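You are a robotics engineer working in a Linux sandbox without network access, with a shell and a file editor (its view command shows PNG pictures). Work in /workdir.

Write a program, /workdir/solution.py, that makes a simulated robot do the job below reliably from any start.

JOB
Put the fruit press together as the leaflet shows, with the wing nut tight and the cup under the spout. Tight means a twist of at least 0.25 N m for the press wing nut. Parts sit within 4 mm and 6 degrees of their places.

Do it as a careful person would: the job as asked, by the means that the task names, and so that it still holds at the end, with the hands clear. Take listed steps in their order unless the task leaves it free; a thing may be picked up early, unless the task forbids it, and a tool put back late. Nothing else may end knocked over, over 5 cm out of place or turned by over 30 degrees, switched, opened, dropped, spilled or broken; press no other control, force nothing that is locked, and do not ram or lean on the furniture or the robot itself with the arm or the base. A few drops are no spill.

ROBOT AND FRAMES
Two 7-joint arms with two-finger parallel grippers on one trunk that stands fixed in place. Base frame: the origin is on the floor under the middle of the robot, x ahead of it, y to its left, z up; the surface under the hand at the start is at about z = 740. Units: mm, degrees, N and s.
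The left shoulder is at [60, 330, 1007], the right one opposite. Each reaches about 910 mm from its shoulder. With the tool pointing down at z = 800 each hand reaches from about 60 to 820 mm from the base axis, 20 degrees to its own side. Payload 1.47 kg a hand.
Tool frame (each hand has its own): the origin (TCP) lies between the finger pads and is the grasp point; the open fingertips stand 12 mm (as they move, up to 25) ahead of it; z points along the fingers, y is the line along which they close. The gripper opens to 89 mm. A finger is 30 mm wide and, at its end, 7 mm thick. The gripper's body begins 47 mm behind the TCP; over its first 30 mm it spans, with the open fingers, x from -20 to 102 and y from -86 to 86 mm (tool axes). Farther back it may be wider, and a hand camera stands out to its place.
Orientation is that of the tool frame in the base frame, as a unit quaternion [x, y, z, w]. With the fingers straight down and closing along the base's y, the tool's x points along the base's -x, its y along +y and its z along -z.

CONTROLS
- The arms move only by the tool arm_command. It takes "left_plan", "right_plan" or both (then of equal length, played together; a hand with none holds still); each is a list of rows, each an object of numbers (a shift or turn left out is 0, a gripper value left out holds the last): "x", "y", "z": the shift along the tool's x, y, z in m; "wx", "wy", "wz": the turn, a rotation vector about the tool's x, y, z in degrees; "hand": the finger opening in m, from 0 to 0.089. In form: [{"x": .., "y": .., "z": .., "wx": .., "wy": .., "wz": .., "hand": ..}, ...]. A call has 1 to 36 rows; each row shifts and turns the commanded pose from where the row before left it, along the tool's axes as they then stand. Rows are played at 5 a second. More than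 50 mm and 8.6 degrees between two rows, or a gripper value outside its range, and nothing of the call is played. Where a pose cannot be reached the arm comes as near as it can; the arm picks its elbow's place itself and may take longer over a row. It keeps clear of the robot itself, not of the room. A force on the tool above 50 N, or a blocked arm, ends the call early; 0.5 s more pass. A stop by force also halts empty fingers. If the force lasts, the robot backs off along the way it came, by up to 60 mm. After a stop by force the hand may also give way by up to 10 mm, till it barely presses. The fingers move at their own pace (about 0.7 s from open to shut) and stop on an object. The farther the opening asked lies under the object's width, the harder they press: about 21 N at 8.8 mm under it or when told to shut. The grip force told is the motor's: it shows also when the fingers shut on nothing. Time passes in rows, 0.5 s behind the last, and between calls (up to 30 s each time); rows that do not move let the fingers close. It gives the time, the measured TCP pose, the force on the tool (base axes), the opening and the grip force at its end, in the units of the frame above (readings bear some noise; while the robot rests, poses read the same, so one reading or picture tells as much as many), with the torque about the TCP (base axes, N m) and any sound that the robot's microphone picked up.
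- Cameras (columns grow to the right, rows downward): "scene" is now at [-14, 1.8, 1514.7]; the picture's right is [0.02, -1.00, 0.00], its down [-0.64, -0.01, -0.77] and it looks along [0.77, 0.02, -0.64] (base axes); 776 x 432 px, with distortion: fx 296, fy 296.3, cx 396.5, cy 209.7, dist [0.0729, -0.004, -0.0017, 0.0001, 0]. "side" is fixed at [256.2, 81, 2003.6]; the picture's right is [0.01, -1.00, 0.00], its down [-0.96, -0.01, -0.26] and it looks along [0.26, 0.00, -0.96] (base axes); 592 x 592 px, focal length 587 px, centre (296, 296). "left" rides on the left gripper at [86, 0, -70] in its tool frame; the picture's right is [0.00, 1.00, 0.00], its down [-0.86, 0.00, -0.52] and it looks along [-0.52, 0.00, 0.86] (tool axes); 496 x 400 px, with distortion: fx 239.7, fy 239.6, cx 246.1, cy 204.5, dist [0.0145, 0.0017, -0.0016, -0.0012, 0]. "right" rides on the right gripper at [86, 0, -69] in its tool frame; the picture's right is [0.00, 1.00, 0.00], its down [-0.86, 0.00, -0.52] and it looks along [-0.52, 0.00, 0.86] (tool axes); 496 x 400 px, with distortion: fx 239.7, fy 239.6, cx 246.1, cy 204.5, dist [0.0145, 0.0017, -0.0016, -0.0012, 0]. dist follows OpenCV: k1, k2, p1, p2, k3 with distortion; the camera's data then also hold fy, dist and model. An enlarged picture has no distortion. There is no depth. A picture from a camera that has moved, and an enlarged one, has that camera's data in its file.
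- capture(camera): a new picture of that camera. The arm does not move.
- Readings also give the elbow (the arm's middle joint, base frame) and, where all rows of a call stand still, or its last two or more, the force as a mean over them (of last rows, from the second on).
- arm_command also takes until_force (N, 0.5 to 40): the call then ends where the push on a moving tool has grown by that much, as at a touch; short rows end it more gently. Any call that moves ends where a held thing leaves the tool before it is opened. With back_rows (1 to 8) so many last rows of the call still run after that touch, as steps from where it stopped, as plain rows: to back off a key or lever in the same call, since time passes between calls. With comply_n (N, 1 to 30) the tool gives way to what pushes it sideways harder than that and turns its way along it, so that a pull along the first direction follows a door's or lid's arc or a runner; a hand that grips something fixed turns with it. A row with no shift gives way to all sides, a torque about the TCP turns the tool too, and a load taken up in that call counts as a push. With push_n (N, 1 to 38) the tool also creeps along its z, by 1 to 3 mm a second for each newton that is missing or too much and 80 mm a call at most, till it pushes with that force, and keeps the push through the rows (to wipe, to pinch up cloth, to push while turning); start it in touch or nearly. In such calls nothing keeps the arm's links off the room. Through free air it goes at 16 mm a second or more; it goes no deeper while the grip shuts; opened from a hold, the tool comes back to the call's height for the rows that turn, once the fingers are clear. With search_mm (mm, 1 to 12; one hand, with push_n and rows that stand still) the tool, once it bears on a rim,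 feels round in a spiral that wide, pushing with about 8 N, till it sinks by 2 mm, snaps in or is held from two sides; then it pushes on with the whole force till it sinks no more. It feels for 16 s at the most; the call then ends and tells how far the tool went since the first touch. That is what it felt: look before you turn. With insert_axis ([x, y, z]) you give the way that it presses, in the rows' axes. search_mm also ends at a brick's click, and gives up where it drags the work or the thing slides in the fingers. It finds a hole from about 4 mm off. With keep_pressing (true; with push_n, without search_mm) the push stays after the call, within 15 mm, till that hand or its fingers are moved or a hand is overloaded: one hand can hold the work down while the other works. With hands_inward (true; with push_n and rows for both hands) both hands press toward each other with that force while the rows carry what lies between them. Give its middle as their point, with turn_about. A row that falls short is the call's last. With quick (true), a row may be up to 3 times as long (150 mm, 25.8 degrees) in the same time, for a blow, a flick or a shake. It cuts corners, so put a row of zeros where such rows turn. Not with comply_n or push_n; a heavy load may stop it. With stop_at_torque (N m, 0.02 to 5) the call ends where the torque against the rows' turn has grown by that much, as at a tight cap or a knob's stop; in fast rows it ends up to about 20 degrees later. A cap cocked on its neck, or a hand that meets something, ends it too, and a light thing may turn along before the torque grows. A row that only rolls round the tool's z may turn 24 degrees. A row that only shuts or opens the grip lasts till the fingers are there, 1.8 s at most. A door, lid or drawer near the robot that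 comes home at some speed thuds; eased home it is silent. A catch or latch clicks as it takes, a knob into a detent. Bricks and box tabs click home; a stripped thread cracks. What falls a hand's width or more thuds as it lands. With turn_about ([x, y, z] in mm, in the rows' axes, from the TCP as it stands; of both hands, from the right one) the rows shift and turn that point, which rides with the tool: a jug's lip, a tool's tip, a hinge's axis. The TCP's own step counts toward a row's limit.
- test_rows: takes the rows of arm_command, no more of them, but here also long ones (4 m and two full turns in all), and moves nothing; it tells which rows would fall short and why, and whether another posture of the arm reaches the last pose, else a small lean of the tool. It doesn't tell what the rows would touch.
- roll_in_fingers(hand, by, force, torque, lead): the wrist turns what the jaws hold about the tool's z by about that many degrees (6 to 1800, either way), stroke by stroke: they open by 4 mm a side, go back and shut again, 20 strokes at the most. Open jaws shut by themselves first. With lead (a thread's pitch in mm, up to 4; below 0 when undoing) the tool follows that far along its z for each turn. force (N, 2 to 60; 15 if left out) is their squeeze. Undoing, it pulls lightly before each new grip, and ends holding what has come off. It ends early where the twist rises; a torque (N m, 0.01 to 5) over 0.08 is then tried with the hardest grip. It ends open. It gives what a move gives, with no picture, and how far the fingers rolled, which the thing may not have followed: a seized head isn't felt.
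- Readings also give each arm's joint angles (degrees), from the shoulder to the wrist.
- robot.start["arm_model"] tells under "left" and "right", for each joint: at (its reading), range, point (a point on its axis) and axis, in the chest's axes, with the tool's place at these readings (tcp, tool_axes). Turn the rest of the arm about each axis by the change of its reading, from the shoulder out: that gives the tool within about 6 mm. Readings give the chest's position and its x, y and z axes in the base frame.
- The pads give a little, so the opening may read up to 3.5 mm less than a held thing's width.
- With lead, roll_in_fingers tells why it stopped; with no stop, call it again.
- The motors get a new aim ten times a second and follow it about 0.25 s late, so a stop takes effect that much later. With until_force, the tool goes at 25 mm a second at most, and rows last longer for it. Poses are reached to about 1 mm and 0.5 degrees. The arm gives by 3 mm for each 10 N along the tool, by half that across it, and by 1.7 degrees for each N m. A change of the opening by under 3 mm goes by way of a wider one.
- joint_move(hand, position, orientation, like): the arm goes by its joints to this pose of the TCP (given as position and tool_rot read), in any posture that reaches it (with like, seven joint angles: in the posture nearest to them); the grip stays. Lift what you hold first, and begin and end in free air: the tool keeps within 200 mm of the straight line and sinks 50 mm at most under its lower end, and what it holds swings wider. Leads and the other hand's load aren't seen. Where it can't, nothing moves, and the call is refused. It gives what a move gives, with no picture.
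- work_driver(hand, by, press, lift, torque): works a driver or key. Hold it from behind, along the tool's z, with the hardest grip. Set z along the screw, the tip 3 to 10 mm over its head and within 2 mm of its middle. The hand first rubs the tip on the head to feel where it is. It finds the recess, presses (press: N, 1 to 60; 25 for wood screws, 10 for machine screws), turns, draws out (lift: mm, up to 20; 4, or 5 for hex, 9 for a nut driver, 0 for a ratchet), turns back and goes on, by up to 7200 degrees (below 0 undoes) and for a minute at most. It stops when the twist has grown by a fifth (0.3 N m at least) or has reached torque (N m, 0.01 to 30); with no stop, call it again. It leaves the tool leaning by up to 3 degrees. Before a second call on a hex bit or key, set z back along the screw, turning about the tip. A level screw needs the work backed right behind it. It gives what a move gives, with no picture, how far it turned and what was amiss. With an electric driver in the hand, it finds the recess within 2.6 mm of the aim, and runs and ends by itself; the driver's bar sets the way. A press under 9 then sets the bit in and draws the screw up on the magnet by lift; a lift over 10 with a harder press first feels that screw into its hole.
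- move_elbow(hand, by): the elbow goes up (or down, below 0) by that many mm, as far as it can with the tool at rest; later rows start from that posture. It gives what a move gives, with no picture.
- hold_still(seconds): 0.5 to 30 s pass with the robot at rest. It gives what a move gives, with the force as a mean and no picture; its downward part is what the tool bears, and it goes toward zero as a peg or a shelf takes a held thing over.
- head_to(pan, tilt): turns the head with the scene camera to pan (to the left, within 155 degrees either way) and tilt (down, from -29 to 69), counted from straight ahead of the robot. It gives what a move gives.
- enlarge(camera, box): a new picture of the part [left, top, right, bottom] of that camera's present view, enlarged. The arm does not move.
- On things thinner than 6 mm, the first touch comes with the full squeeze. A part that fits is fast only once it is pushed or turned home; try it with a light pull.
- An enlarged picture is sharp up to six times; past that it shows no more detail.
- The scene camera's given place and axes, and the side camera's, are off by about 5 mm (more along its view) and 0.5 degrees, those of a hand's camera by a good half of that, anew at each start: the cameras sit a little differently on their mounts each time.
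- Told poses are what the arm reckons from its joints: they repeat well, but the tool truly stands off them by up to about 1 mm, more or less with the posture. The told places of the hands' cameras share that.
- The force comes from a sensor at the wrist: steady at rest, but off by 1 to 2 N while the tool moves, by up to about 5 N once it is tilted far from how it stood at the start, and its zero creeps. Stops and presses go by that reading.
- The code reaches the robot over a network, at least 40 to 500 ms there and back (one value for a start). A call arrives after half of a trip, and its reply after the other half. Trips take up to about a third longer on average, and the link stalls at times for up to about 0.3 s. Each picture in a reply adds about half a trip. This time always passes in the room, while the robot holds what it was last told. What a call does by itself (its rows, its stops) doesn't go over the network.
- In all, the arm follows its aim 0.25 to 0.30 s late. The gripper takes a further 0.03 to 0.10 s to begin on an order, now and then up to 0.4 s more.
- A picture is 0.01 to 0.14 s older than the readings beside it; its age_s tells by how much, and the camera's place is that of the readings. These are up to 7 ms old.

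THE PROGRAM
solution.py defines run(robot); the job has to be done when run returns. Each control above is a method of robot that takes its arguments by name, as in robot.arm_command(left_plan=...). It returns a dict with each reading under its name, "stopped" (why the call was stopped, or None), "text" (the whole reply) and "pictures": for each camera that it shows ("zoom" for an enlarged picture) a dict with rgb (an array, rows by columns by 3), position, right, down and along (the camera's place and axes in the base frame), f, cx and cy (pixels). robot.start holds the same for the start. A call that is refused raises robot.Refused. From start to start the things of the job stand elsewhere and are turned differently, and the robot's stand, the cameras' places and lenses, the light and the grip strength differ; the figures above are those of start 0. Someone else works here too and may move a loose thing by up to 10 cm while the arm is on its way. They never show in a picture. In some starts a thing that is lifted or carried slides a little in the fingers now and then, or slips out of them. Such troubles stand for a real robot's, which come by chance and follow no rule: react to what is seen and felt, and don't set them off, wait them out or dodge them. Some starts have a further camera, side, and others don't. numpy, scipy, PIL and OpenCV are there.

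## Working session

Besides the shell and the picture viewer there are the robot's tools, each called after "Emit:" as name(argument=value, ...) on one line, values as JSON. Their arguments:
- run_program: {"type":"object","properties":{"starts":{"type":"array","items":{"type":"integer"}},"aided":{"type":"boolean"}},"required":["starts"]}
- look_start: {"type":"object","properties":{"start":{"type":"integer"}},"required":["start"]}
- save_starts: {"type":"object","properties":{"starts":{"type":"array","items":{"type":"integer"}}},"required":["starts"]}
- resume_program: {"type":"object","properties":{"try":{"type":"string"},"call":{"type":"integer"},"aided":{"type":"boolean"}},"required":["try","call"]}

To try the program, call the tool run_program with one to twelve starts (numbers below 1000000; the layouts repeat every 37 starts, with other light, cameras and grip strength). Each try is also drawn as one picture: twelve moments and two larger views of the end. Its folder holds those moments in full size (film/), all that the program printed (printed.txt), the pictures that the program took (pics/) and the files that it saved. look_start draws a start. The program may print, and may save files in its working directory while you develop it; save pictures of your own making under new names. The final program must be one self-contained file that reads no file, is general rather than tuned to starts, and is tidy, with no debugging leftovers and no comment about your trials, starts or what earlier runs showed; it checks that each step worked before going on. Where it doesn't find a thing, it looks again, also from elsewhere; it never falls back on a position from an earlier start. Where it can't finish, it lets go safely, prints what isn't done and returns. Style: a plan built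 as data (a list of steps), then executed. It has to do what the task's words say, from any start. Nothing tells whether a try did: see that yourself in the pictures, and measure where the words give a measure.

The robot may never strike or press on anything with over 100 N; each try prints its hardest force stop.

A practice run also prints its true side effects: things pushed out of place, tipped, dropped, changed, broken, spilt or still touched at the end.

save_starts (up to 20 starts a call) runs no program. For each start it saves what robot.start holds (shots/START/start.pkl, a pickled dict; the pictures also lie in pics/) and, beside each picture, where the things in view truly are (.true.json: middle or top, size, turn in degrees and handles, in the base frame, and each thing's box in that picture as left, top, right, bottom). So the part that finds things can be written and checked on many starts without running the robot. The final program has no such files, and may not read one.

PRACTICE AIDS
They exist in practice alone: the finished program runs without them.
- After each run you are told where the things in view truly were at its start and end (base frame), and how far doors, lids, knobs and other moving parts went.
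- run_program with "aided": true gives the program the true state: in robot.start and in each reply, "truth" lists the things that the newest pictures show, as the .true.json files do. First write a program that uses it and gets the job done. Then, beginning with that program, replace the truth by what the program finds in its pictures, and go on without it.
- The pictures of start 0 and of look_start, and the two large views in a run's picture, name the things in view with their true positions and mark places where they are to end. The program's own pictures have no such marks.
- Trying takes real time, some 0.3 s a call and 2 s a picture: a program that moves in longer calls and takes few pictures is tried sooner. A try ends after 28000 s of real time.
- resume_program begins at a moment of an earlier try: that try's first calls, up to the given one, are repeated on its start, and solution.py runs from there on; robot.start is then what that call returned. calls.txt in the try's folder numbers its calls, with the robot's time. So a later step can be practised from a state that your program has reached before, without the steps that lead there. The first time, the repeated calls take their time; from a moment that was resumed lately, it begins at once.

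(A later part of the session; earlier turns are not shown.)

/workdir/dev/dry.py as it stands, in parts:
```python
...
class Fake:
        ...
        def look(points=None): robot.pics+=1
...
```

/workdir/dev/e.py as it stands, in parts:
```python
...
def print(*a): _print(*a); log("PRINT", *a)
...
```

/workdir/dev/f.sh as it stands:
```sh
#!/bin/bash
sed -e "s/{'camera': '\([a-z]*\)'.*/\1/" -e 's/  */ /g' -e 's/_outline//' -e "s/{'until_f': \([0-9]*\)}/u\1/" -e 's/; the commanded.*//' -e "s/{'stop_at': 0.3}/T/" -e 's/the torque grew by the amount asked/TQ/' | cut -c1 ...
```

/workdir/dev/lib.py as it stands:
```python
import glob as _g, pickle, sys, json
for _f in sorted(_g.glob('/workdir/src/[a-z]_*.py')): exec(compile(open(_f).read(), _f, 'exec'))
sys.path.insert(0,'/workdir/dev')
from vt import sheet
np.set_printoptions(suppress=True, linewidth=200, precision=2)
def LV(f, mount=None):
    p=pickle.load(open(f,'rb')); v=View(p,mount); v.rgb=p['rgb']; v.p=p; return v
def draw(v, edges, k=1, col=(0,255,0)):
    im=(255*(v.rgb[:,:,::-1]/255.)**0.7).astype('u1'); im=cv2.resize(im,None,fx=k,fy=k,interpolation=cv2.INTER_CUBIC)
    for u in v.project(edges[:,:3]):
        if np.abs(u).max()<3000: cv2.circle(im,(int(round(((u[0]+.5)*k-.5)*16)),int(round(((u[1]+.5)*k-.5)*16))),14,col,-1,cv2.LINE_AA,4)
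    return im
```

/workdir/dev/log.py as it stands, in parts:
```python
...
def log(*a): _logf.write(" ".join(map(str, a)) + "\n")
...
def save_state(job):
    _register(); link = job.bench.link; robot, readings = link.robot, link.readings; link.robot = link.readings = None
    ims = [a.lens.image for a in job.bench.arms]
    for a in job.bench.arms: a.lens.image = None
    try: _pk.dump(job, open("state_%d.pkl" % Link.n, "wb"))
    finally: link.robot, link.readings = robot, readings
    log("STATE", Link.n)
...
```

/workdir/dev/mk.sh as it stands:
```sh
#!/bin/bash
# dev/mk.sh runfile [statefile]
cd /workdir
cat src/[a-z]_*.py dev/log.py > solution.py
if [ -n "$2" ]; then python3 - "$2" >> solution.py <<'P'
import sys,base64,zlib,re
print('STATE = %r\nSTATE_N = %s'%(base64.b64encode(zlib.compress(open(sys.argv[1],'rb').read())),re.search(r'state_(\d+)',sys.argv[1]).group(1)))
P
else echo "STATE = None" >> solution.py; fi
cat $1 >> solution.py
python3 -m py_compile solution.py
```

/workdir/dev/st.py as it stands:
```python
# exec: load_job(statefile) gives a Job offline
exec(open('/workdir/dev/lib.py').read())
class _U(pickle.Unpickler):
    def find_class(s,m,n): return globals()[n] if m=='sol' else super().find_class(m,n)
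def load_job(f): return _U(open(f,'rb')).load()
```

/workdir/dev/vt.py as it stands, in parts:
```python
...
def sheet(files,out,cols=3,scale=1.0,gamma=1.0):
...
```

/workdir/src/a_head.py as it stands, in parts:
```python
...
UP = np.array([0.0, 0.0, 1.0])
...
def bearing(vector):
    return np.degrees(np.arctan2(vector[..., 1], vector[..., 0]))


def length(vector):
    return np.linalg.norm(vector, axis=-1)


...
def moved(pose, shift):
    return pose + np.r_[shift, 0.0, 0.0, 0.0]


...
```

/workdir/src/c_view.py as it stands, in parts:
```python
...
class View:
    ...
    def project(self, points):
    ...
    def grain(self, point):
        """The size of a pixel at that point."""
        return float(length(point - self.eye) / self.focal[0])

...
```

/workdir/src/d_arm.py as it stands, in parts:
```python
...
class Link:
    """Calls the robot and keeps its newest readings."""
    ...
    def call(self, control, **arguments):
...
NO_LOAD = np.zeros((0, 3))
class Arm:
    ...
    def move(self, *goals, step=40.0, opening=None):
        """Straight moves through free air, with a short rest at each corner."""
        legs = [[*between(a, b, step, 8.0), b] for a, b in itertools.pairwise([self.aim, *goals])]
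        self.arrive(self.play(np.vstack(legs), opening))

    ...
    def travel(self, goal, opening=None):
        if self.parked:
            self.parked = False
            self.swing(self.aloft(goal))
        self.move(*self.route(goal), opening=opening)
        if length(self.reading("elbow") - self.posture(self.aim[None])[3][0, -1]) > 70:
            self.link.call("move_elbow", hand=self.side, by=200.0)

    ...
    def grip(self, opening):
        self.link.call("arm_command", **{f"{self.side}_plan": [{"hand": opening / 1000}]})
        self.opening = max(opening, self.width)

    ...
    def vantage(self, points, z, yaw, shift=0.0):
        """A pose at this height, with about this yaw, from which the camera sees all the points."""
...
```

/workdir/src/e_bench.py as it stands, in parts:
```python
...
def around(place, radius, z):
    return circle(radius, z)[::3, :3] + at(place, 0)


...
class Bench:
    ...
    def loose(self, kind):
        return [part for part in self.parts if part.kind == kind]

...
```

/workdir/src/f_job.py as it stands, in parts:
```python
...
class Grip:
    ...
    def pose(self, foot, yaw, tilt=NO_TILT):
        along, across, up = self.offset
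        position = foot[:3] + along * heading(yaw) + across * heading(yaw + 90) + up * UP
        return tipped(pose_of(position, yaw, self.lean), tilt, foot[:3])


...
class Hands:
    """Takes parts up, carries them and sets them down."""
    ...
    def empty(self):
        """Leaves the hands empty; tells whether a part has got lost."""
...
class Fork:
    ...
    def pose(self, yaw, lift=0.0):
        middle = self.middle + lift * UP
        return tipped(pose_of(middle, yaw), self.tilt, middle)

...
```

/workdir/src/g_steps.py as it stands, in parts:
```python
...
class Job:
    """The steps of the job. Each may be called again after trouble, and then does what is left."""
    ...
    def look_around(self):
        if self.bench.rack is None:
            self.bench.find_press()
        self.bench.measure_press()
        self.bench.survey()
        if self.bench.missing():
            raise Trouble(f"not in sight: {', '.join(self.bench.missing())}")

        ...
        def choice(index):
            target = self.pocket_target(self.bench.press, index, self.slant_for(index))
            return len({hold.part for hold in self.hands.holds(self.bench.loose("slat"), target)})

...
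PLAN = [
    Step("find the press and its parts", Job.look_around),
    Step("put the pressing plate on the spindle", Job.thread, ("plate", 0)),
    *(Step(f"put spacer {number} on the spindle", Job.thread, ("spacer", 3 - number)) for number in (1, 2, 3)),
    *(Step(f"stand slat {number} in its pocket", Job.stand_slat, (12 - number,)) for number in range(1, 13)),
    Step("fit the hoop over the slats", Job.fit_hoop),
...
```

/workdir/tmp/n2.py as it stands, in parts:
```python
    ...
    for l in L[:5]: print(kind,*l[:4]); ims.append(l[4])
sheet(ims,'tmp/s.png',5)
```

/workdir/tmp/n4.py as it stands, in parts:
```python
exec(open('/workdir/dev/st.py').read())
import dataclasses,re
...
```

```bash
cd /workdir; grep -A75 "== stand slat 10" runs/023_start39/log.txt | dev/f.sh 150 | sed 's/ M\[[^]]*\]//'; echo; grep -A16 "== stand slat 3" runs/023_start48/log.txt | dev/f.sh 150 | sed 's/ M\[[^]]*\]//'
```

```text
== stand slat 10 in its pocket
 #194 t511 l n15 p[436.6, 623.4, 896.2] e[89.6 -0.1 0.1] F[0.2, -0.2, 0.1] w34.1 
 #195 enlarge left
 fit slat [435. 623. 746. 89.9 0.1 0.1] moved [-1.6 -1.2 0. 0.2] share 0.99
 #196 t515 l n6 u4 p[435.7, 622.4, 869.9] e[89.6 -0.1 0.1] F[0.1, 0.5, 0.0] w34.1 
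 #197 t517 l n1 p[435.6, 622.5, 870.6] e[90.2 -0.1 0.1] F[0.3, 0.3, 0.0] w10.1 
 #198 t518 l n2 p[435.6, 622.7, 896.8] e[90.2 -0.1 0.1] F[0.2, 0.4, -0.1] w10.1 
 #199 t526 l n31 p[327.5, 287.7, 1073.4] e[-90.5 -0.2 0.2] F[-0.3, 0.3, -0.1] w10.1 
 #200 t531 l n21 u4 p[328.8, 287.9, 972.2] e[-90.4 -0.2 0.2] F[0.2, 0.3, -0.1] w10.1 
 #201 t534 l n8 u6 p[329.9, 286.9, 951.6] e[-90.4 -0.2 0.2] F[0.7, 0.3, 0.5] w10.1 row 7: TOUCH 
 #202 t535 l n4 u6 p[330.4, 287.5, 955.1] e[-90.4 0.2 0.4] F[0.2, 2.0, 7.3] w0.0 row 3: TOUCH 
PRINT stand slat 10 in its pocket: the slat slipped out of the fingers
 #203 t537 l n1 p[330.3, 287.7, 955.1] e[-90.4 0.6 0.4] F[0.3, 0.4, 0.3] w34.8 
 #204 t538 l n2 p[330.3, 287.7, 955.1] e[-90.4 0.6 0.4] F[0.4, 0.3, 0.3] w34.8 
 #205 t540 l n2 u10 p[327.7, 287.3, 947.7] e[-90.4 -0.6 -0.3] F[0.3, 0.3, 0.4] w34.8 
PRINT stand slat 10 in its pocket: the left hand did not arrive: it fell short
 #206 t545 l n17 p[399.6, 286.8, 1039.9] e[-7.5 0. 0.1] F[0.3, 0.3, 0.0] w34.8 
 #207 enlarge left
 fit tray [399.1 286.1 740. 269.7 0. 0. ] moved [-0.1 -0.2 0. 0. ] share 0.45
 #208 t547 l n4 p[398.7, 286.8, 1130.5] e[-7.5 0. 0.1] F[0.3, 0.3, 0.1] w34.8 
 #209 joint_move {'hand': 'left', 'position': [187.0, 602.0, 1200.0]}
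 #210 head_to {'pan': 36.0, 'tilt': 55.0}
 #211 capture scene
 #212 enlarge scene
 #213 enlarge scene
 #214 joint_move {'hand': 'left', 'position': [559.0, 286.0, 1130.0]}
 #215 t564 l n5 p[559.2, 286.1, 1009.8] e[-4.9 -0.1 -0.1] F[0.4, 0.3, 0.2] w88.8 
 #216 capture left
 #217 t570 l n13 p[502.5, 570.7, 895.7] e[89.8 0.2 -0. ] F[0.5, 0.2, 0.0] w34.1 
 #218 enlarge left
 fit slat [500.9 562.9 746. 89.9 0.3 -0. ] moved [-1.3 -7.1 0. -0.1] share 0.92
 #219 t574 l n6 u4 p[501.3, 563.3, 870.3] e[89.8 0.2 -0. ] F[0.2, 0.3, 0.1] w34.1 
 #220 t575 l n1 p[501.5, 563.3, 870.7] e[89.8 -0.1 0.1] F[0.5, 0.3, 0.2] w10.1 
 #221 t577 l n2 p[501.9, 563.2, 896.6] e[89.8 -0.1 0.1] F[0.4, 0.2, 0.0] w10.1 
 #222 t584 l n31 p[328.7, 286.4, 1072.6] e[-90.2 0.1 0.1] F[0.2, 0.7, -0.1] w10.1 
 #223 t586 l n20 u4 p[329.5, 286.4, 1056.3] e[-90.2 0. 0.2] F[0.1, 0.5, 0.4] w10.1 row 6: TOUCH 
 #224 t588 l n2 p[329.3, 286.7, 1072.6] e[-90.6 0.1 0.1] F[0.4, -0.1, -0.1] w10.1 
PRINT stand slat 10 in its pocket: the slat meets something on its way to the pocket
 #225 t596 l n31 p[501.4, 570.0, 895.1] e[90.2 -0.2 -0. ] F[0.4, 0.4, -0.2] w10.1 
 #226 t597 l n6 u3 p[502.3, 569.9, 892.9] e[90.2 -0.2 -0.1] F[0.2, 0.4, 0.0] w10.1 row 3: TOUCH 
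 #227 t599 l n6 u3 p[502.4, 569.9, 892.9] e[90.2 -0.2 -0. ] F[0.2, 0.4, 0.0] w10.1 row 2: TOUCH 
 #228 t600 l n4 p[502.1, 567.2, 896.4] e[90. -0.2 0. ] F[0.0, 0.7, -0.5] w10.1 
 #229 t602 l n6 u3 p[502.6, 567.2, 892.9] e[90.2 -0.2 -0. ] F[0.2, 0.3, 0.2] w10.1 row 3: TOUCH 
 #230 t603 l n6 u3 p[502.6, 567.2, 892.8] e[90.2 -0.2 -0. ] F[0.1, 0.5, -0.1] w10.1 row 2: TOUCH 
 #231 t605 l n4 p[502.4, 572.1, 896.1] e[90.2 -0.2 -0. ] F[0.3, 0.3, -0.2] w10.1 
 #232 t607 l n6 u3 p[502.1, 571.9, 893.0] e[90.2 -0.2 -0. ] F[0.2, 0.5, 0.0] w10.1 row 3: TOUCH 
 #233 t608 l n6 u3 p[502.3, 572.0, 892.9] e[90.2 -0.2 -0. ] F[0.4, 0.2, -0.2] w10.1 row 2: TOUCH 
 #234 t610 l n4 p[504.3, 569.3, 896.0] e[90.2 -0.2 -0. ] F[0.5, 0.4, -0.4] w10.1 
 #235 t611 l n6 u3 p[504.3, 569.5, 892.6] e[90.2 -0.2 -0. ] F[0.1, 0.2, -0.4] w10.1 row 3: TOUCH 
 #236 t613 l n6 u3 p[504.5, 569.6, 892.6] e[90.2 -0.2 -0. ] F[0.2, 0.2, 0.0] w10.1 row 2: TOUCH 
 #237 t614 l n4 p[500.2, 570.2, 895.6] e[90. -0.2 0. ] F[0.3, 0.4, -0.5] w10.1 
 #238 t616 l n6 u3 p[500.3, 570.4, 892.7] e[90.2 -0.2 -0. ] F[0.1, 0.3, -0.4] w10.3 row 3: TOUCH 
 #239 t617 l n6 u3 p[500.4, 570.5, 892.7] e[90.2 -0.2 -0. ] F[0.1, 0.5, -0.5] w10.3 row 2: TOUCH 
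 #240 t619 l n4 p[502.5, 565.0, 895.5] e[90. -0.2 0. ] F[0.1, 0.3, -0.5] w10.3 
 #241 t621 l n6 u3 p[502.7, 565.0, 892.3] e[90.2 -0.2 -0. ] F[-0.1, 0.5, -0.1] w10.3 row 3: TOUCH 
 #242 t622 l n6 u3 p[502.8, 565.1, 892.3] e[90. -0.2 0. ] F[0.2, 0.5, -0.4] w10.3 row 2: TOUCH 
 #243 t624 l n4 p[501.9, 574.8, 894.8] e[90.2 -0.2 -0. ] F[0.1, 0.4, -0.4] w10.3 
 #244 t625 l n6 u3 p[502.4, 574.8, 892.4] e[90. -0.2 0. ] F[0.3, 0.6, -0.5] w10.3 row 3: TOUCH 
 #245 t627 l n6 u3 p[502.5, 574.8, 892.3] e[90.2 -0.2 -0. ] F[0.1, 0.4, -0.5] w10.3 row 2: TOUCH 
 #246 t629 l n4 p[500.2, 567.7, 895.3] e[90. -0.2 0. ] F[0.0, 0.4, -0.6] w10.3 
 #247 t630 l n6 u3 p[501.1, 567.0, 892.3] e[90. -0.2 0. ] F[-0.1, 0.4, -0.9] w10.3 row 3: TOUCH 
 #248 t632 l n6 u3 p[501.0, 567.0, 892.2] e[90.2 -0.2 -0. ] F[0.1, 0.3, 0.1] w10.3 row 2: TOUCH 
 #249 t633 l n4 p[504.5, 572.3, 895.4] e[90.2 -0.2 -0. ] F[-0.2, 0.5, -0.6] w10.3 
 #250 t635 l n6 u3 p[504.5, 572.2, 891.9] e[90. -0.2 0. ] F[0.3, 0.4, 0.1] w10.3 row 3: TOUCH 
 #251 t636 l n6 u3 p[504.5, 572.2, 891.9] e[90.2 -0.2 -0. ] F[0.0, 0.5, -0.4] w10.3 row 2: TOUCH 
 #252 t638 l n4 p[504.5, 566.7, 895.0] e[90. -0.2 0. ] F[0.1, 0.4, -0.5] w10.3 
 #253 t640 l n6 u3 p[504.3, 567.0, 892.0] e[90. -0.3 0. ] F[-0.1, 0.1, 0.0] w10.3 row 3: TOUCH 
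 #254 t641 l n6 u3 p[504.3, 566.9, 892.0] e[90.2 -0.2 -0. ] F[0.2, 0.5, -0.4] w10.3 row 2: TOUCH 
 #255 t643 l n4 p[500.4, 572.2, 895.1] e[90. -0.2 0. ] F[0.2, 0.4, -0.5] w10.3 
 #256 t644 l n6 u3 p[500.5, 572.3, 892.1] e[90. -0.2 0. ] F[0.0, 0.3, 0.1] w10.3 row 3: TOUCH 
 #257 t646 l n6 u3 p[500.3, 572.3, 892.1] e[90. -0.2 0. ] F[-0.1, 0.4, 0.3] w10.3 row 2: TOUCH 
 #258 t647 l n2 p[500.5, 572.2, 896.2] e[90.2 -0.2 -0. ] F[0.1, 0.2, -0.5] w10.3 
PRINT stand slat 10 in its pocket: the slat does not find its seat
 #259 t648 l n2 p[502.5, 569.4, 897.0] e[90. -0.2 0. ] F[0.3, 0.6, -0.2] w10.3 
 #260 t650 l n7 u3 p[502.2, 569.5, 891.9] e[90.2 -0.3 -0. ] F[-0.2, 0.3, 0.2] w10.3 row 3: TOUCH 
 #261 t651 l n6 u3 p[502.5, 569.6, 891.9] e[90. -0.2 0. ] F[0.1, 0.3, 0.2] w10.3 row 2: TOUCH 

== stand slat 3 in its pocket
 #121 t275 l n16 p[393.3, 399.9, 895.6] e[89.4 -0. -0.2] F[0.0, -0.1, 0.2] w34.0 
 #122 enlarge left
 fit slat [393.5 399.5 746. 89.5 0.2 -0.1] moved [-0.6 -0.7 0. 0.2] share 1.00
 #123 t278 l n6 u4 p[393.4, 400.2, 870.5] e[89.4 -0. -0.2] F[0.3, 0.0, 0.2] w34.0 
 #124 t280 l n1 p[393.0, 400.1, 870.2] e[89.4 0.2 0.2] F[-0.1, 0.0, 0.0] w10.0 
 #125 t281 l n2 p[392.6, 400.2, 896.5] e[89.4 0.2 0.2] F[0.2, 0.4, -0.4] w10.0 
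 #126 t284 l n14 p[454.0, 284.9, 1056.8] e[63.2 -0.2 0. ] F[-0.4, -0.3, 1.1] w0.0 row 9: the held thing left the tool
PRINT stand slat 3 in its pocket: the left hand did not arrive: stopped in row 9 (left hand): the held thing left the tool
 #127 t285 l n1 p[453.2, 285.4, 1055.8] e[63.3 -0.2 0.1] F[-0.2, -0.2, 0.0] w34.8 
 #128 t286 l n2 p[453.2, 285.4, 1055.8] e[63.3 -0.2 0.1] F[0.0, -0.1, -0.3] w34.8 
 #129 t290 l n13 p[402.6, 161.4, 1038.9] e[-26.3 0.2 0.1] F[-0.2, 0.2, 0.0] w34.8 
 #130 enlarge left
 fit tray [403. 161.4 740. 270.6 0. 0. ] moved [ 0.1 0.2 0. -0. ] share 0.69
 #131 t292 l n4 p[402.2, 162.0, 1129.4] e[-26.1 -0.1 -0.3] F[-0.1, 0.3, 0.0] w34.8 
 #132 joint_move {'hand': 'left', 'position': [187.0, 602.0, 1200.0]}
 #133 head_to {'pan': 22.0, 'tilt': 55.0}
```

View /workdir/runs/023_start48/film.png

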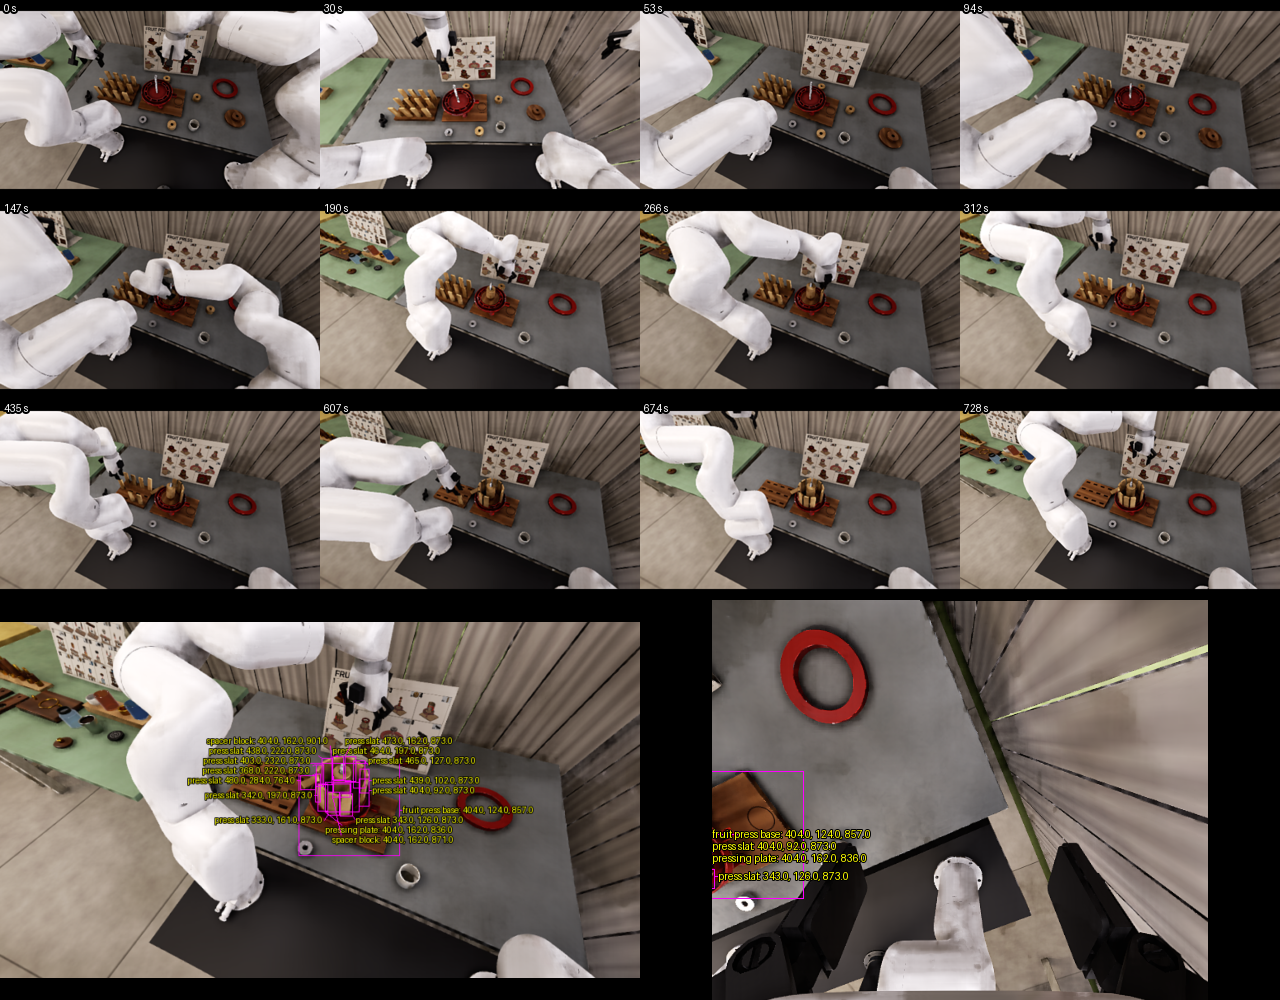

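```bash
cd /workdir && cat > tmp/seat.py <<'E'
import re,sys,glob
for d in sys.argv[1:]:
    out=[]; 
    for blk in open(d+'/log.txt').read().split('== ')[1:]:
        rows=re.findall(r"n(\d+) (\{.*?\})? ?p\[(.*?)\] e\[(.*?)\].* w([\d.]+)",blk)
        # z at closing and z at opening
        zc=zo=None; wprev=99
        for n,o,p,e,w in rows:
            z=float(p.split(',')[2]); w=float(w)
            if n=='1' and not o and w<wprev-5: zc=z
            if n=='1' and not o and w>wprev+5 and zc: zo=z; break
            wprev=w
        name=blk.split('\n')[0]
        if zc and zo:
            base={'slat':70,'plate':76,'spacer 1':116,'spacer 2':146,'spacer 3':176,'washer':206,'hoop':179,'wing nut':229,'cup':16}
            k=[k for k in base if k in name]
            k='hoop' if 'hoop' in k else k[0]
            out.append('%s%.0f'%('' if k=='slat' else k[:2],zo-zc-base[k]))
    print(d[5:],' '.join(out))
E
python3 tmp/seat.py runs/021* runs/022* runs/023*; grep -h "INHAND\|PRINT" runs/023_start4[035]/log.txt runs/023_start50/log.txt | head; for s in 40 43 45 50; do grep -A14 "== slide the cup" runs/023_start$s/log.txt | grep fit | head -1 | dev/f.sh;  grep fit runs/023_start$s/log.txt | tail -1 | dev/f.sh; grep -B4 NUTPIC runs/023_start$s/log.txt | head -1 | dev/f.sh; done
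```

```text
021_start0 pl-1 sp-1 sp-0 sp-0 -0 -0 0 -0 0 0 -0 0 -0 -0 0 0 ho-180 wa0 wi-0
021_start12 pl0 sp0 sp0 sp-0 -0 -0 -0 0 0 0 -0 -0 -0 0 -0 0 ho0 wa-0 wi-1
021_start5 pl-0 sp-0 sp-3 sp-4 0 0 0 0 -0 -0 -0 0 0 -0 -0 -3 ho0 wa0 wi-0
021_start9 pl6 sp-1 sp0 sp-0 -0 0 0 5 3 -0 -70 0 2 -0 -0 -0 ho0 wa0 wi-1
022_start41 pl-0 sp-0 sp0 sp3 -0 -0 -1 -0 -0 -2 -0 -0 2 -0 -0 -2 ho-0 wa-0 wi-0 cu0
022_start44 pl-0 sp-0 sp-0 sp-0 0 -0 -0 -0 -0 -3 -0 0 -3 0 0 -0 ho0 wa0 wi-229 cu0
022_start47 pl-0 sp-3 sp-0 sp0 -0 -0 0 0 -0 -0 0 0 -0 0 0 0 ho-179 wa0 wi-0 cu0
022_start55 pl-0 sp-0 sp-0 sp-3 0 0 -0 0 0 0 -71 0 0 -0 -0 -0 ho0 wa0 wi0 cu0
023_start39 pl-0 sp-0 sp-0 sp0 -0 0 0 -0 -0 0 0 2 0 14
023_start40 pl-0 sp0 sp-0 sp-0 -0 -0 -0 -0 0 -0 0 -0 0 0 0 1 ho0 wa-0 wi0 cu-0
023_start43 pl-0 sp0 sp0 sp0 -0 0 -0 0 0 0 0 -0 -0 0 0 -0 ho0 wa0 wi-0 cu0
023_start45 pl0 sp0 sp0 sp-0 0 0 0 0 0 2 -1 -0 4 0 -0 0 ho0 wa0 wi3 cu0
023_start48 pl0 sp0 sp-0 sp-0 -0 0 116 0 0 1 -0 -0 -0 -0 0
023_start50 pl-0 sp0 sp0 sp-0 0 -0 0 -0 -0 -0 -0 -0 -0 0 -0 0 ho-0 wa0 wi-0 cu0
 fit mark [448.8 -29.6 756. 0. 0. 0. ] moved [-0.2 0.3 0. 0. ] share 1.00
 fit cup [449.3 -29.5 756. 0. 0. 0. ] moved [0.5 0.1 0. 0. ] share 0.76
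 #322 t765 l n4 p[449.9, 115.6, 992.5] e[-73.9 -0.1 -0.1] F[-0.3, -0.1, 0.0] M[-0.1, -0.08, 0.69] w47.5 
 fit mark [410.4 115.1 756. 0. 0. 0. ] moved [0.4 0.3 0. 0. ] share 1.00
 fit cup [410.9 115.4 756. 0. 0. 0. ] moved [0.5 0.4 0. 0. ] share 0.85
 #320 t730 l n4 p[411.0, 259.9, 992.9] e[-39.4 0. 0. ] F[0.5, -0.2, 0.1] M[-0.07, 0.03, 0.57] w47.2 
 fit mark [403.3 56.3 756. 0. 0. 0. ] moved [0. 0.1 0. 0. ] share 1.00
 fit cup [403.3 55.5 756. 0. 0. 0. ] moved [ 0.1 -0.8 0. 0. ] share 0.67
 #338 t798 l n4 p[407.3, 201.4, 992.2] e[-47.5 -0.1 0. ] F[0.6, -0.3, -0.3] M[-0.06, 0.08, 0.69] w47.6 
 fit mark [434.9 168. 756. 0. 0. 0. ] moved [-0.6 0.1 0. 0. ] share 1.00
 fit cup [434.8 167.9 756. 0. 0. 0. ] moved [-0. -0.1 0. 0. ] share 0.84
 #311 t742 l n4 p[441.8, 312.8, 992.5] e[-25. -0.1 0. ] F[1.5, 0.5, 0.1] M[-0.2, 0.13, 0.65] w47.7 
```

```bash
cd /workdir
cat > dev/drop.py <<'E'
class Dropped(Exception): pass
RNG = np.random.default_rng(); PLANNED = [None]; JOB = [None]; STAGE = ["lift"]
_play = Arm.play
def play(self, poses, opening=None, **o):
    hold = JOB[0].hands.hold
    if hold is None or PLANNED[0] is None or PLANNED[0] != STAGE[0]: return _play(self, poses, opening, **o)
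    poses = np.array(poses); k = int(RNG.integers(len(poses) if STAGE[0] == "travel" else max(1, len(poses) - 3)))
    lead = max(0, k - 30)
    if lead: _play(self, poses[:lead]); poses = poses[lead:]; k -= lead
    part = poses[:k + 3]; rows = self.rows(part); rows[min(k + 1, len(rows) - 1)]["hand"] = min(hold.grip.width + 8, 89) / 1000
    self.link.call("arm_command", **{self.side + "_plan": rows}, **o); self.aim = self.pose; PLANNED[0] = None
    self.opening = hold.grip.width + 8; self.load = NO_LOAD; JOB[0].hands.hold = None
    raise Dropped(self, hold.part.kind, STAGE[0], part[min(k, len(part) - 1)])
Arm.play = play
_bring = Hands.bring
def bring(self, target):
    STAGE[0] = "travel"; seat = _bring(self, target); STAGE[0] = "lower"; return seat
Hands.bring = bring
def shoot(job, arm, kind, stage, pose):
    b = job.bench; arm.move(moved(arm.aim, max(20, 1010 - arm.aim[2]) * UP)); first = Link.n; out = bearing(pose[:3] - arm.shoulder); pics = []
    for turn in (-115, 0, 115):
        try: arm.travel(arm.vantage(around(pose, 75, 770), 1030, out + turn), 89)
        except Trouble as t: log("  ", t); continue
        arm.look(); pics.append(Link.n)
    log("DROP", kind, stage, pose[:3].round(), arm.side, pics); job.dropped = (kind, pose, arm.side, pics); save_state(job)
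def run(robot):
    job = JOB[0] = Job(robot); job.look_around(); mode = MODE(robot)
    for step in PLAN[1:17] if mode == "slat" else PLAN[1:5] + PLAN[17:20] + PLAN[21:]:
        slat = step.action is Job.stand_slat; STAGE[0] = "lift"; log("==", step.name)
        PLANNED[0] = RNG.choice(["travel", "travel", "travel", "lower"]) if (mode != "slat" or slat and step.arguments[0] % 2 == 0) else None
        try:
            if slat:
                job.empty_pockets = job.empty_pockets[:step.arguments[0] + 1]; step.action(job, -1)
            else: step.action(job, *step.arguments)
        except Dropped as d:
            shoot(job, *d.args)
            if not slat: job.bench.wanted[d.args[1]] -= 1
        except Trouble as t:
            log("TROUBLE", t)
            try: job.hands.empty()
            except Trouble: return
MODE = lambda robot: "slat"
E
dev/mk.sh dev/drop.py
```

```text
(no output)
```

Emit:
run_program(starts=[51,52,53,54,56,38], aided=true)

```text
start 51: the program ran to its end; ended at 564 s after 253 calls; force stops 0; side effects: none; picture: runs/024_start51/film.png
truly, at the start (base frame, mm): fruit press base middle [407.0, 37.0, 857.0], turned -99.0 degrees; press slat middle [417.0, 445.0, 803.0], turned -94.0 degrees; press slat middle [413.0, 385.0, 803.0], turned -94.0 degrees; press slat middle [409.0, 325.0, 803.0], turned -94.0 degrees; press slat middle [405.0, 265.0, 803.0], turned -94.0 degrees; press slat middle [483.0, 440.0, 803.0], turned -94.0 degrees; press slat middle [479.0, 381.0, 803.0], turned -94.0 degrees; press slat middle [475.0, 321.0, 803.0], turned -94.0 degrees; press slat middle [471.0, 261.0, 803.0], turned -94.0 degrees; press slat middle [549.0, 436.0, 803.0], turned -94.0 degrees; press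 slat middle [545.0, 376.0, 803.0], turned -94.0 degrees; press slat middle [540.0, 316.0, 803.0], turned -94.0 degrees; press slat middle [536.0, 256.0, 803.0], turned -94.0 degrees; pressing plate middle [407.0, -207.0, 760.0], turned -2.0 degrees; spacer block middle [231.0, -80.0, 755.0], turned 17.0 degrees; spacer block middle [226.0, 144.0, 755.0], turned 55.0 degrees
truly, at the end (base frame, mm): fruit press base middle [407.0, 37.0, 857.0], turned -99.0 degrees; press slat middle [560.0, 195.0, 754.0], turned -91.0 degrees; press slat middle [438.0, 8.0, 873.0], turned -159.0 degrees; press slat middle [402.0, 5.0, 873.0], turned 171.0 degrees; press slat middle [447.0, 208.0, 797.0], turned -51.0 degrees; press slat middle [547.0, 8.0, 745.0], turned 158.0 degrees; press slat middle [482.0, 203.0, 797.0], turned 163.0 degrees; press slat middle [467.0, 30.0, 873.0], turned -129.0 degrees; press slat middle [482.0, 62.0, 873.0], turned -99.0 degrees; press slat middle [549.0, 436.0, 803.0], turned -94.0 degrees; press slat middle [545.0, 376.0, 803.0], turned -94.0 degrees; press slat middle [540.0, 160.0, 769.0], turned 162.0 degrees; press slat middle [536.0, 256.0, 803.0], turned -94.0 degrees; pressing plate middle [412.0, 74.0, 836.0], turned 139.0 degrees; spacer block middle [412.0, 74.0, 871.0], turned 6.0 degrees; spacer block middle [413.0, 74.0, 901.0], turned 115.0 degrees

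start 52: the program ran to its end; ended at 561 s after 266 calls; force stops 0; side effects: none; picture: runs/024_start52/film.png
truly, at the start (base frame, mm): fruit press base middle [491.0, -12.0, 857.0], turned -101.0 degrees; press slat middle [387.0, 415.0, 803.0], turned -101.0 degrees; press slat middle [376.0, 356.0, 803.0], turned -101.0 degrees; press slat middle [364.0, 297.0, 803.0], turned -101.0 degrees; press slat middle [353.0, 238.0, 803.0], turned -101.0 degrees; press slat middle [452.0, 403.0, 803.0], turned -101.0 degrees; press slat middle [440.0, 344.0, 803.0], turned -101.0 degrees; press slat middle [429.0, 285.0, 803.0], turned -101.0 degrees; press slat middle [418.0, 226.0, 803.0], turned -101.0 degrees; press slat middle [516.0, 391.0, 803.0], turned -101.0 degrees; press slat middle [505.0, 332.0, 803.0], turned -101.0 degrees; press slat middle [494.0, 273.0, 803.0], turned -101.0 degrees; press slat middle [483.0, 214.0, 803.0], turned -101.0 degrees; pressing plate middle [316.0, -449.0, 760.0], turned -69.0 degrees; spacer block middle [380.0, -299.0, 755.0], turned -84.0 degrees; spacer block middle [456.0, -241.0, 755.0], turned -102.0 degrees
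truly, at the end (base frame, mm): fruit press base middle [491.0, -12.0, 857.0], turned -101.0 degrees; press slat middle [609.0, -75.0, 756.0], turned -145.0 degrees; press slat middle [521.0, -41.0, 873.0], turned -161.0 degrees; press slat middle [485.0, -44.0, 873.0], turned 169.0 degrees; press slat middle [362.0, 236.0, 803.0], turned -101.0 degrees; press slat middle [514.0, 89.0, 839.0], turned 26.0 degrees; press slat middle [698.0, 90.0, 745.0], turned -5.0 degrees; press slat middle [551.0, -22.0, 873.0], turned -131.0 degrees; press slat middle [570.0, 11.0, 874.0], turned -101.0 degrees; press slat middle [516.0, 391.0, 803.0], turned -101.0 degrees; press slat middle [505.0, 332.0, 803.0], turned -101.0 degrees; press slat middle [556.0, 11.0, 889.0], turned 79.0 degrees; press slat middle [563.0, 48.0, 873.0], turned -71.0 degrees; pressing plate middle [498.0, 25.0, 836.0], turned -83.0 degrees; spacer block middle [498.0, 25.0, 871.0], turned -134.0 degrees; spacer block middle [498.0, 25.0, 901.0], turned -113.0 degrees

start 53: the program ran to its end; ended at 486 s after 212 calls; force stops 0; side effects: none; picture: runs/024_start53/film.png
truly, at the start (base frame, mm): fruit press base middle [494.0, 170.0, 857.0], turned -88.0 degrees; press slat middle [369.0, 596.0, 803.0], turned -88.0 degrees; press slat middle [372.0, 536.0, 803.0], turned -88.0 degrees; press slat middle [374.0, 476.0, 803.0], turned -88.0 degrees; press slat middle [376.0, 416.0, 803.0], turned -88.0 degrees; press slat middle [435.0, 599.0, 803.0], turned -88.0 degrees; press slat middle [438.0, 539.0, 803.0], turned -88.0 degrees; press slat middle [440.0, 479.0, 803.0], turned -88.0 degrees; press slat middle [442.0, 419.0, 803.0], turned -88.0 degrees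; press slat middle [501.0, 601.0, 803.0], turned -88.0 degrees; press slat middle [504.0, 541.0, 803.0], turned -88.0 degrees; press slat middle [506.0, 481.0, 803.0], turned -88.0 degrees; press slat middle [508.0, 421.0, 803.0], turned -88.0 degrees; pressing plate middle [310.0, -155.0, 760.0], turned -155.0 degrees; spacer block middle [281.0, 18.0, 755.0], turned 84.0 degrees; spacer block middle [308.0, 212.0, 755.0], turned -126.0 degrees
truly, at the end (base frame, mm): fruit press base middle [494.0, 170.0, 857.0], turned -88.0 degrees; press slat middle [554.0, 174.0, 873.0], turned -118.0 degrees; press slat middle [530.0, 148.0, 873.0], turned -148.0 degrees; press slat middle [462.0, 369.0, 762.0], turned -12.0 degrees; press slat middle [495.0, 138.0, 873.0], turned -178.0 degrees; press slat middle [435.0, 599.0, 803.0], turned -88.0 degrees; press slat middle [563.0, 210.0, 873.0], turned 92.0 degrees; press slat middle [424.0, 326.0, 755.0], turned -86.0 degrees; press slat middle [620.0, 200.0, 754.0], turned -157.0 degrees; press slat middle [501.0, 601.0, 803.0], turned -88.0 degrees; press slat middle [504.0, 541.0, 803.0], turned -88.0 degrees; press slat middle [506.0, 481.0, 803.0], turned -88.0 degrees; press slat middle [517.0, 423.0, 803.0], turned -88.0 degrees; pressing plate middle [494.0, 207.0, 836.0], turned -45.0 degrees; spacer block middle [493.0, 208.0, 871.0], turned -36.0 degrees; spacer block middle [492.0, 207.0, 901.0], turned -36.0 degrees

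start 54: the program ran to its end; ended at 491 s after 207 calls; force stops 0; side effects: press slat6 is still touched; picture: runs/024_start54/film.png
truly, at the start (base frame, mm): fruit press base middle [512.0, 292.0, 857.0], turned -96.0 degrees; press slat middle [392.0, 673.0, 803.0], turned -90.0 degrees; press slat middle [391.0, 613.0, 803.0], turned -90.0 degrees; press slat middle [391.0, 553.0, 803.0], turned -90.0 degrees; press slat middle [391.0, 493.0, 803.0], turned -90.0 degrees; press slat middle [458.0, 672.0, 803.0], turned -90.0 degrees; press slat middle [457.0, 612.0, 803.0], turned -90.0 degrees; press slat middle [457.0, 552.0, 803.0], turned -90.0 degrees; press slat middle [457.0, 492.0, 803.0], turned -90.0 degrees; press slat middle [524.0, 672.0, 803.0], turned -90.0 degrees; press slat middle [523.0, 612.0, 803.0], turned -90.0 degrees; press slat middle [523.0, 552.0, 803.0], turned -90.0 degrees; press slat middle [523.0, 492.0, 803.0], turned -90.0 degrees; pressing plate middle [327.0, -40.0, 760.0], turned 85.0 degrees; spacer block middle [467.0, 84.0, 755.0], turned 21.0 degrees; spacer block middle [327.0, 348.0, 755.0], turned 44.0 degrees
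truly, at the end (base frame, mm): fruit press base middle [512.0, 292.0, 857.0], turned -96.0 degrees; press slat middle [410.0, 627.0, 767.0], turned -160.0 degrees; press slat middle [463.0, 507.0, 767.0], turned -75.0 degrees; press slat middle [391.0, 545.0, 805.0], turned -90.0 degrees; press slat middle [509.0, 260.0, 873.0], turned 174.0 degrees; press slat middle [458.0, 672.0, 803.0], turned -90.0 degrees; press slat middle [456.0, 613.0, 831.0], turned -90.0 degrees; press slat middle [573.0, 289.0, 873.0], turned -126.0 degrees; press slat middle [545.0, 266.0, 873.0], turned -156.0 degrees; press slat middle [524.0, 672.0, 803.0], turned -90.0 degrees; press slat middle [523.0, 612.0, 803.0], turned -90.0 degrees; press slat middle [523.0, 552.0, 803.0], turned -90.0 degrees; press slat middle [531.0, 491.0, 803.0], turned -90.0 degrees; pressing plate middle [517.0, 330.0, 836.0], turned 115.0 degrees; spacer block middle [517.0, 330.0, 901.0], turned 31.0 degrees; spacer block middle [516.0, 331.0, 871.0], turned -66.0 degrees

start 56: the program ran to its end; ended at 498 s after 213 calls; force stops 0; side effects: none; picture: runs/024_start56/film.png
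truly, at the start (base frame, mm): fruit press base middle [516.0, 146.0, 857.0], turned -91.0 degrees; press slat middle [497.0, 527.0, 803.0], turned -83.0 degrees; press slat middle [504.0, 467.0, 803.0], turned -83.0 degrees; press slat middle [511.0, 408.0, 803.0], turned -83.0 degrees; press slat middle [518.0, 348.0, 803.0], turned -83.0 degrees; press slat middle [562.0, 535.0, 803.0], turned -83.0 degrees; press slat middle [569.0, 475.0, 803.0], turned -83.0 degrees; press slat middle [576.0, 415.0, 803.0], turned -83.0 degrees; press slat middle [583.0, 356.0, 803.0], turned -83.0 degrees; press slat middle [628.0, 542.0, 803.0], turned -83.0 degrees; press slat middle [635.0, 483.0, 803.0], turned -83.0 degrees; press slat middle [642.0, 423.0, 803.0], turned -83.0 degrees; press slat middle [649.0, 364.0, 803.0], turned -83.0 degrees; pressing plate middle [391.0, -219.0, 760.0], turned 22.0 degrees; spacer block middle [400.0, -81.0, 755.0], turned -152.0 degrees; spacer block middle [354.0, 153.0, 755.0], turned 16.0 degrees
truly, at the end (base frame, mm): fruit press base middle [516.0, 146.0, 857.0], turned -91.0 degrees; press slat middle [689.0, 331.0, 752.0], turned 145.0 degrees; press slat middle [686.0, 286.0, 745.0], turned 55.0 degrees; press slat middle [516.0, 113.0, 873.0], turned 179.0 degrees; press slat middle [550.0, 123.0, 873.0], turned 30.0 degrees; press slat middle [562.0, 535.0, 803.0], turned -83.0 degrees; press slat middle [561.0, 474.0, 803.0], turned -83.0 degrees; press slat middle [616.0, 427.0, 767.0], turned 8.0 degrees; press slat middle [728.0, 305.0, 752.0], turned 148.0 degrees; press slat middle [628.0, 542.0, 803.0], turned -83.0 degrees; press slat middle [639.0, 483.0, 804.0], turned -84.0 degrees; press slat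 middle [642.0, 423.0, 803.0], turned -83.0 degrees; press slat middle [657.0, 365.0, 803.0], turned -83.0 degrees; pressing plate middle [517.0, 184.0, 836.0], turned 162.0 degrees; spacer block middle [517.0, 184.0, 871.0], turned -12.0 degrees; spacer block middle [516.0, 183.0, 901.0], turned 166.0 degrees

start 38: the program ran to its end; ended at 446 s after 182 calls; force stops 0; side effects: none; picture: runs/024_start38/film.png
truly, at the start (base frame, mm): fruit press base middle [460.0, -128.0, 857.0], turned -90.0 degrees; press slat middle [406.0, 264.0, 803.0], turned -78.0 degrees; press slat middle [418.0, 206.0, 803.0], turned -78.0 degrees; press slat middle [431.0, 147.0, 803.0], turned -78.0 degrees; press slat middle [443.0, 88.0, 803.0], turned -78.0 degrees; press slat middle [471.0, 278.0, 803.0], turned -78.0 degrees; press slat middle [483.0, 219.0, 803.0], turned -78.0 degrees; press slat middle [495.0, 161.0, 803.0], turned -78.0 degrees; press slat middle [508.0, 102.0, 803.0], turned -78.0 degrees; press slat middle [535.0, 292.0, 803.0], turned -78.0 degrees; press slat middle [548.0, 233.0, 803.0], turned -78.0 degrees; press slat middle [560.0, 174.0, 803.0], turned -78.0 degrees; press slat middle [572.0, 116.0, 803.0], turned -78.0 degrees; pressing plate middle [275.0, -552.0, 760.0], turned -68.0 degrees; spacer block middle [310.0, -121.0, 755.0], turned 178.0 degrees; spacer block middle [468.0, -339.0, 755.0], turned -25.0 degrees
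truly, at the end (base frame, mm): fruit press base middle [460.0, -128.0, 857.0], turned -90.0 degrees; press slat middle [460.0, -161.0, 873.0], turned 0.0 degrees; press slat middle [395.0, 139.0, 762.0], turned 100.0 degrees; press slat middle [495.0, -151.0, 873.0], turned 30.0 degrees; press slat middle [435.0, 87.0, 803.0], turned -78.0 degrees; press slat middle [592.0, -200.0, 754.0], turned -96.0 degrees; press slat middle [521.0, -125.0, 873.0], turned -120.0 degrees; press slat middle [582.0, -24.0, 745.0], turned -178.0 degrees; press slat middle [517.0, 103.0, 803.0], turned -78.0 degrees; press slat middle [535.0, 292.0, 803.0], turned -78.0 degrees; press slat middle [548.0, 233.0, 803.0], turned -78.0 degrees; press slat middle [560.0, 174.0, 803.0], turned -78.0 degrees; press slat middle [573.0, 116.0, 803.0], turned -78.0 degrees; pressing plate middle [460.0, -89.0, 836.0], turned -7.0 degrees; spacer block middle [461.0, -90.0, 871.0], turned 89.0 degrees; spacer block middle [460.0, -89.0, 901.0], turned 45.0 degrees
```

```bash
cd /workdir && cat > dev/drops.py <<'E'
# exec after st.py: drops(pattern) yields dict(run, kind, stage, pose, job, views, truth, call)
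import re,os
def drops(pat):
    for d in sorted(_g.glob(pat)):
        L=open(d+'/log.txt').read(); known=[]
        for m in re.finditer(r'DROP (\w+) (\w+) \[(.*?)\] (\w+) \[(.*?)\]\nSTATE (\d+)',L):
            job=load_job(d+'/state_%s.pkl'%m.group(6)); arm=[a for a in job.bench.arms if a.side==m.group(4)][0]
            V=[LV(d+'/p%03d.pkl'%int(n),arm.mount) for n in m.group(5).split(',') if n]
            T={}
            for v in V:
                for t in v.p['truth'] or []: T[(t['name'],tuple(np.round(np.array(t['centre'])/4)))]=t
            b=job.bench; solids=[s.place for s in b.room.things['basket']]+[p.placing for p in b.loose('slat')]
            new=[t for t in T.values() if 'slat' in t['name'] and all(length(np.array(t['centre'])-(s[:3]+57.5*UP))>9 for s in solids) and all(length(np.array(t['centre'])-k)>9 for k in known)]
            old=list(known); known+=[np.array(t['centre']) for t in new]
            yield dict(run=d[5:],kind=m.group(1),stage=m.group(2),pose=np.array(m.group(3).split(),float),job=job,arm=arm,views=V,truth=new,call=int(m.group(6)),old=old,all=list(T.values()))
E
cat > tmp/dr.py <<'E'
exec(open('/workdir/dev/st.py').read()); exec(open('/workdir/dev/drops.py').read())
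ims=[]
for k,d in enumerate(drops('runs/024*')):
    p=d['job'].bench.press
    print(k,d['run'][4:],d['call'],d['stage'],'z%d r%d'%(d['pose'][2],length((d['pose']-p[:3])[:2])),len(d['views']),[(t['centre'][2],'tilt',t['tilt'],'went',round(length((t['centre']-d['pose'])[:2])),'r',round(length((t['centre']-p[:3])[:2]))) for t in d['truth']])
    if d['truth']:
        c=np.array(d['truth'][-1]['centre']); v=min(d['views'],key=lambda v:length(v.project(c)-[246,150])); u=v.project(c); h=110/v.grain(c); s=250/(2*h)
        im=cv2.warpAffine((255*(v.rgb[:,:,::-1]/255.)**0.7).astype('u1'),np.array([[s,0,125-s*u[0]],[0,s,125-s*u[1]]]),(250,250),flags=cv2.INTER_CUBIC)
        cv2.putText(im,str(k),(4,20),0,.7,(0,255,0),2); ims.append(im)
print(d['all'][3])
sheet(ims,'tmp/s.png',6)
E
python3 tmp/dr.py; grep -h TROUBLE runs/024*/log.txt | sort | uniq -c
```

```text
0 start38 106 travel z1017 r198 3 [(819.0, 'tilt', 0, 'went', 12, 'r', 188)]
1 start38 131 lower z973 r79 3 [(891.0, 'tilt', 0, 'went', 1, 'r', 78)]
2 start38 182 travel z1025 r184 3 [(762.0, 'tilt', 108, 'went', 122, 'r', 237), (803.0, 'tilt', 10, 'went', 72, 'r', 178), (754.0, 'tilt', 90, 'went', 302, 'r', 172), (745.0, 'tilt', 90, 'went', 136, 'r', 137)]
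3 start51 127 travel z955 r142 3 [(797.0, 'tilt', 0, 'went', 6, 'r', 139)]
4 start51 151 travel z1072 r125 3 [(754.0, 'tilt', 90, 'went', 74, 'r', 190)]
5 start51 176 lower z1002 r70 3 [(873.0, 'tilt', 0, 'went', 1, 'r', 70)]
6 start51 201 travel z991 r151 3 [(797.0, 'tilt', 0, 'went', 6, 'r', 146)]
7 start51 227 lower z1057 r70 3 [(988.0, 'tilt', 0, 'went', 1, 'r', 71)]
8 start51 253 travel z1040 r85 3 [(745.0, 'tilt', 90, 'went', 137, 'r', 149), (769.0, 'tilt', 81, 'went', 68, 'r', 153)]
9 start52 105 travel z897 r258 3 [(803.0, 'tilt', 10, 'went', 10, 'r', 249)]
10 start52 130 travel z1071 r70 3 [(891.0, 'tilt', 0, 'went', 13, 'r', 79)]
11 start52 155 lower z1006 r69 3 [(756.0, 'tilt', 99, 'went', 99, 'r', 151), (873.0, 'tilt', 0, 'went', 2, 'r', 71)]
12 start52 184 lower z1051 r70 3 [(988.0, 'tilt', 0, 'went', 4, 'r', 71)]
13 start52 211 travel z1067 r62 3 [(839.0, 'tilt', 90, 'went', 69, 'r', 65), (745.0, 'tilt', 90, 'went', 150, 'r', 211)]
14 start52 266 travel z1051 r73 3 [(889.0, 'tilt', 10, 'went', 67, 'r', 61), (873.0, 'tilt', 0, 'went', 33, 'r', 70)]
15 start53 133 travel z987 r169 3 [(763.0, 'tilt', 71, 'went', 61, 'r', 175)]
16 start53 157 travel z1056 r62 3 [(754.0, 'tilt', 96, 'went', 64, 'r', 127)]
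17 start53 181 travel z934 r214 3 [(762.0, 'tilt', 72, 'went', 50, 'r', 166), (755.0, 'tilt', 83, 'went', 103, 'r', 138)]
18 start54 101 travel z896 r254 3 [(803.0, 'tilt', 0, 'went', 1, 'r', 255)]
19 start54 125 travel z984 r194 3 [(767.0, 'tilt', 90, 'went', 48, 'r', 185), (805.0, 'tilt', 12, 'went', 52, 'r', 247)]
20 start54 149 travel z1006 r215 3 [(767.0, 'tilt', 90, 'went', 101, 'r', 316), (805.0, 'tilt', 12, 'went', 94, 'r', 298)]
21 start56 105 lower z1002 r70 3 [(873.0, 'tilt', 0, 'went', 2, 'r', 69)]
22 start56 130 travel z1057 r108 3 [(745.0, 'tilt', 90, 'went', 100, 'r', 199), (805.0, 'tilt', 12, 'went', 126, 'r', 234)]
23 start56 155 travel z1033 r137 3 [(756.0, 'tilt', 97, 'went', 84, 'r', 192), (755.0, 'tilt', 97, 'went', 86, 'r', 197), (754.0, 'tilt', 99, 'went', 97, 'r', 207)]
24 start56 180 travel z1021 r204 3 [(752.0, 'tilt', 97, 'went', 114, 'r', 225), (767.0, 'tilt', 90, 'went', 61, 'r', 264)]
25 start56 205 travel z1037 r115 3 [(752.0, 'tilt', 83, 'went', 136, 'r', 245)]
{'name': 'press slat', 'centre': [516.0, 113.0, 873.0], 'size': [29.0, 10.0, 115.0], 'yaw': 179.0, 'tilt': 0, 'foot_top_z': [816.0, 931.0]}
      6 TROUBLE the fingers met something on their way to the slat
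      1 TROUBLE the fingers missed the slat
     10 TROUBLE the slat is not where it was
     10 TROUBLE the slat meets something on its way to the pocket
```

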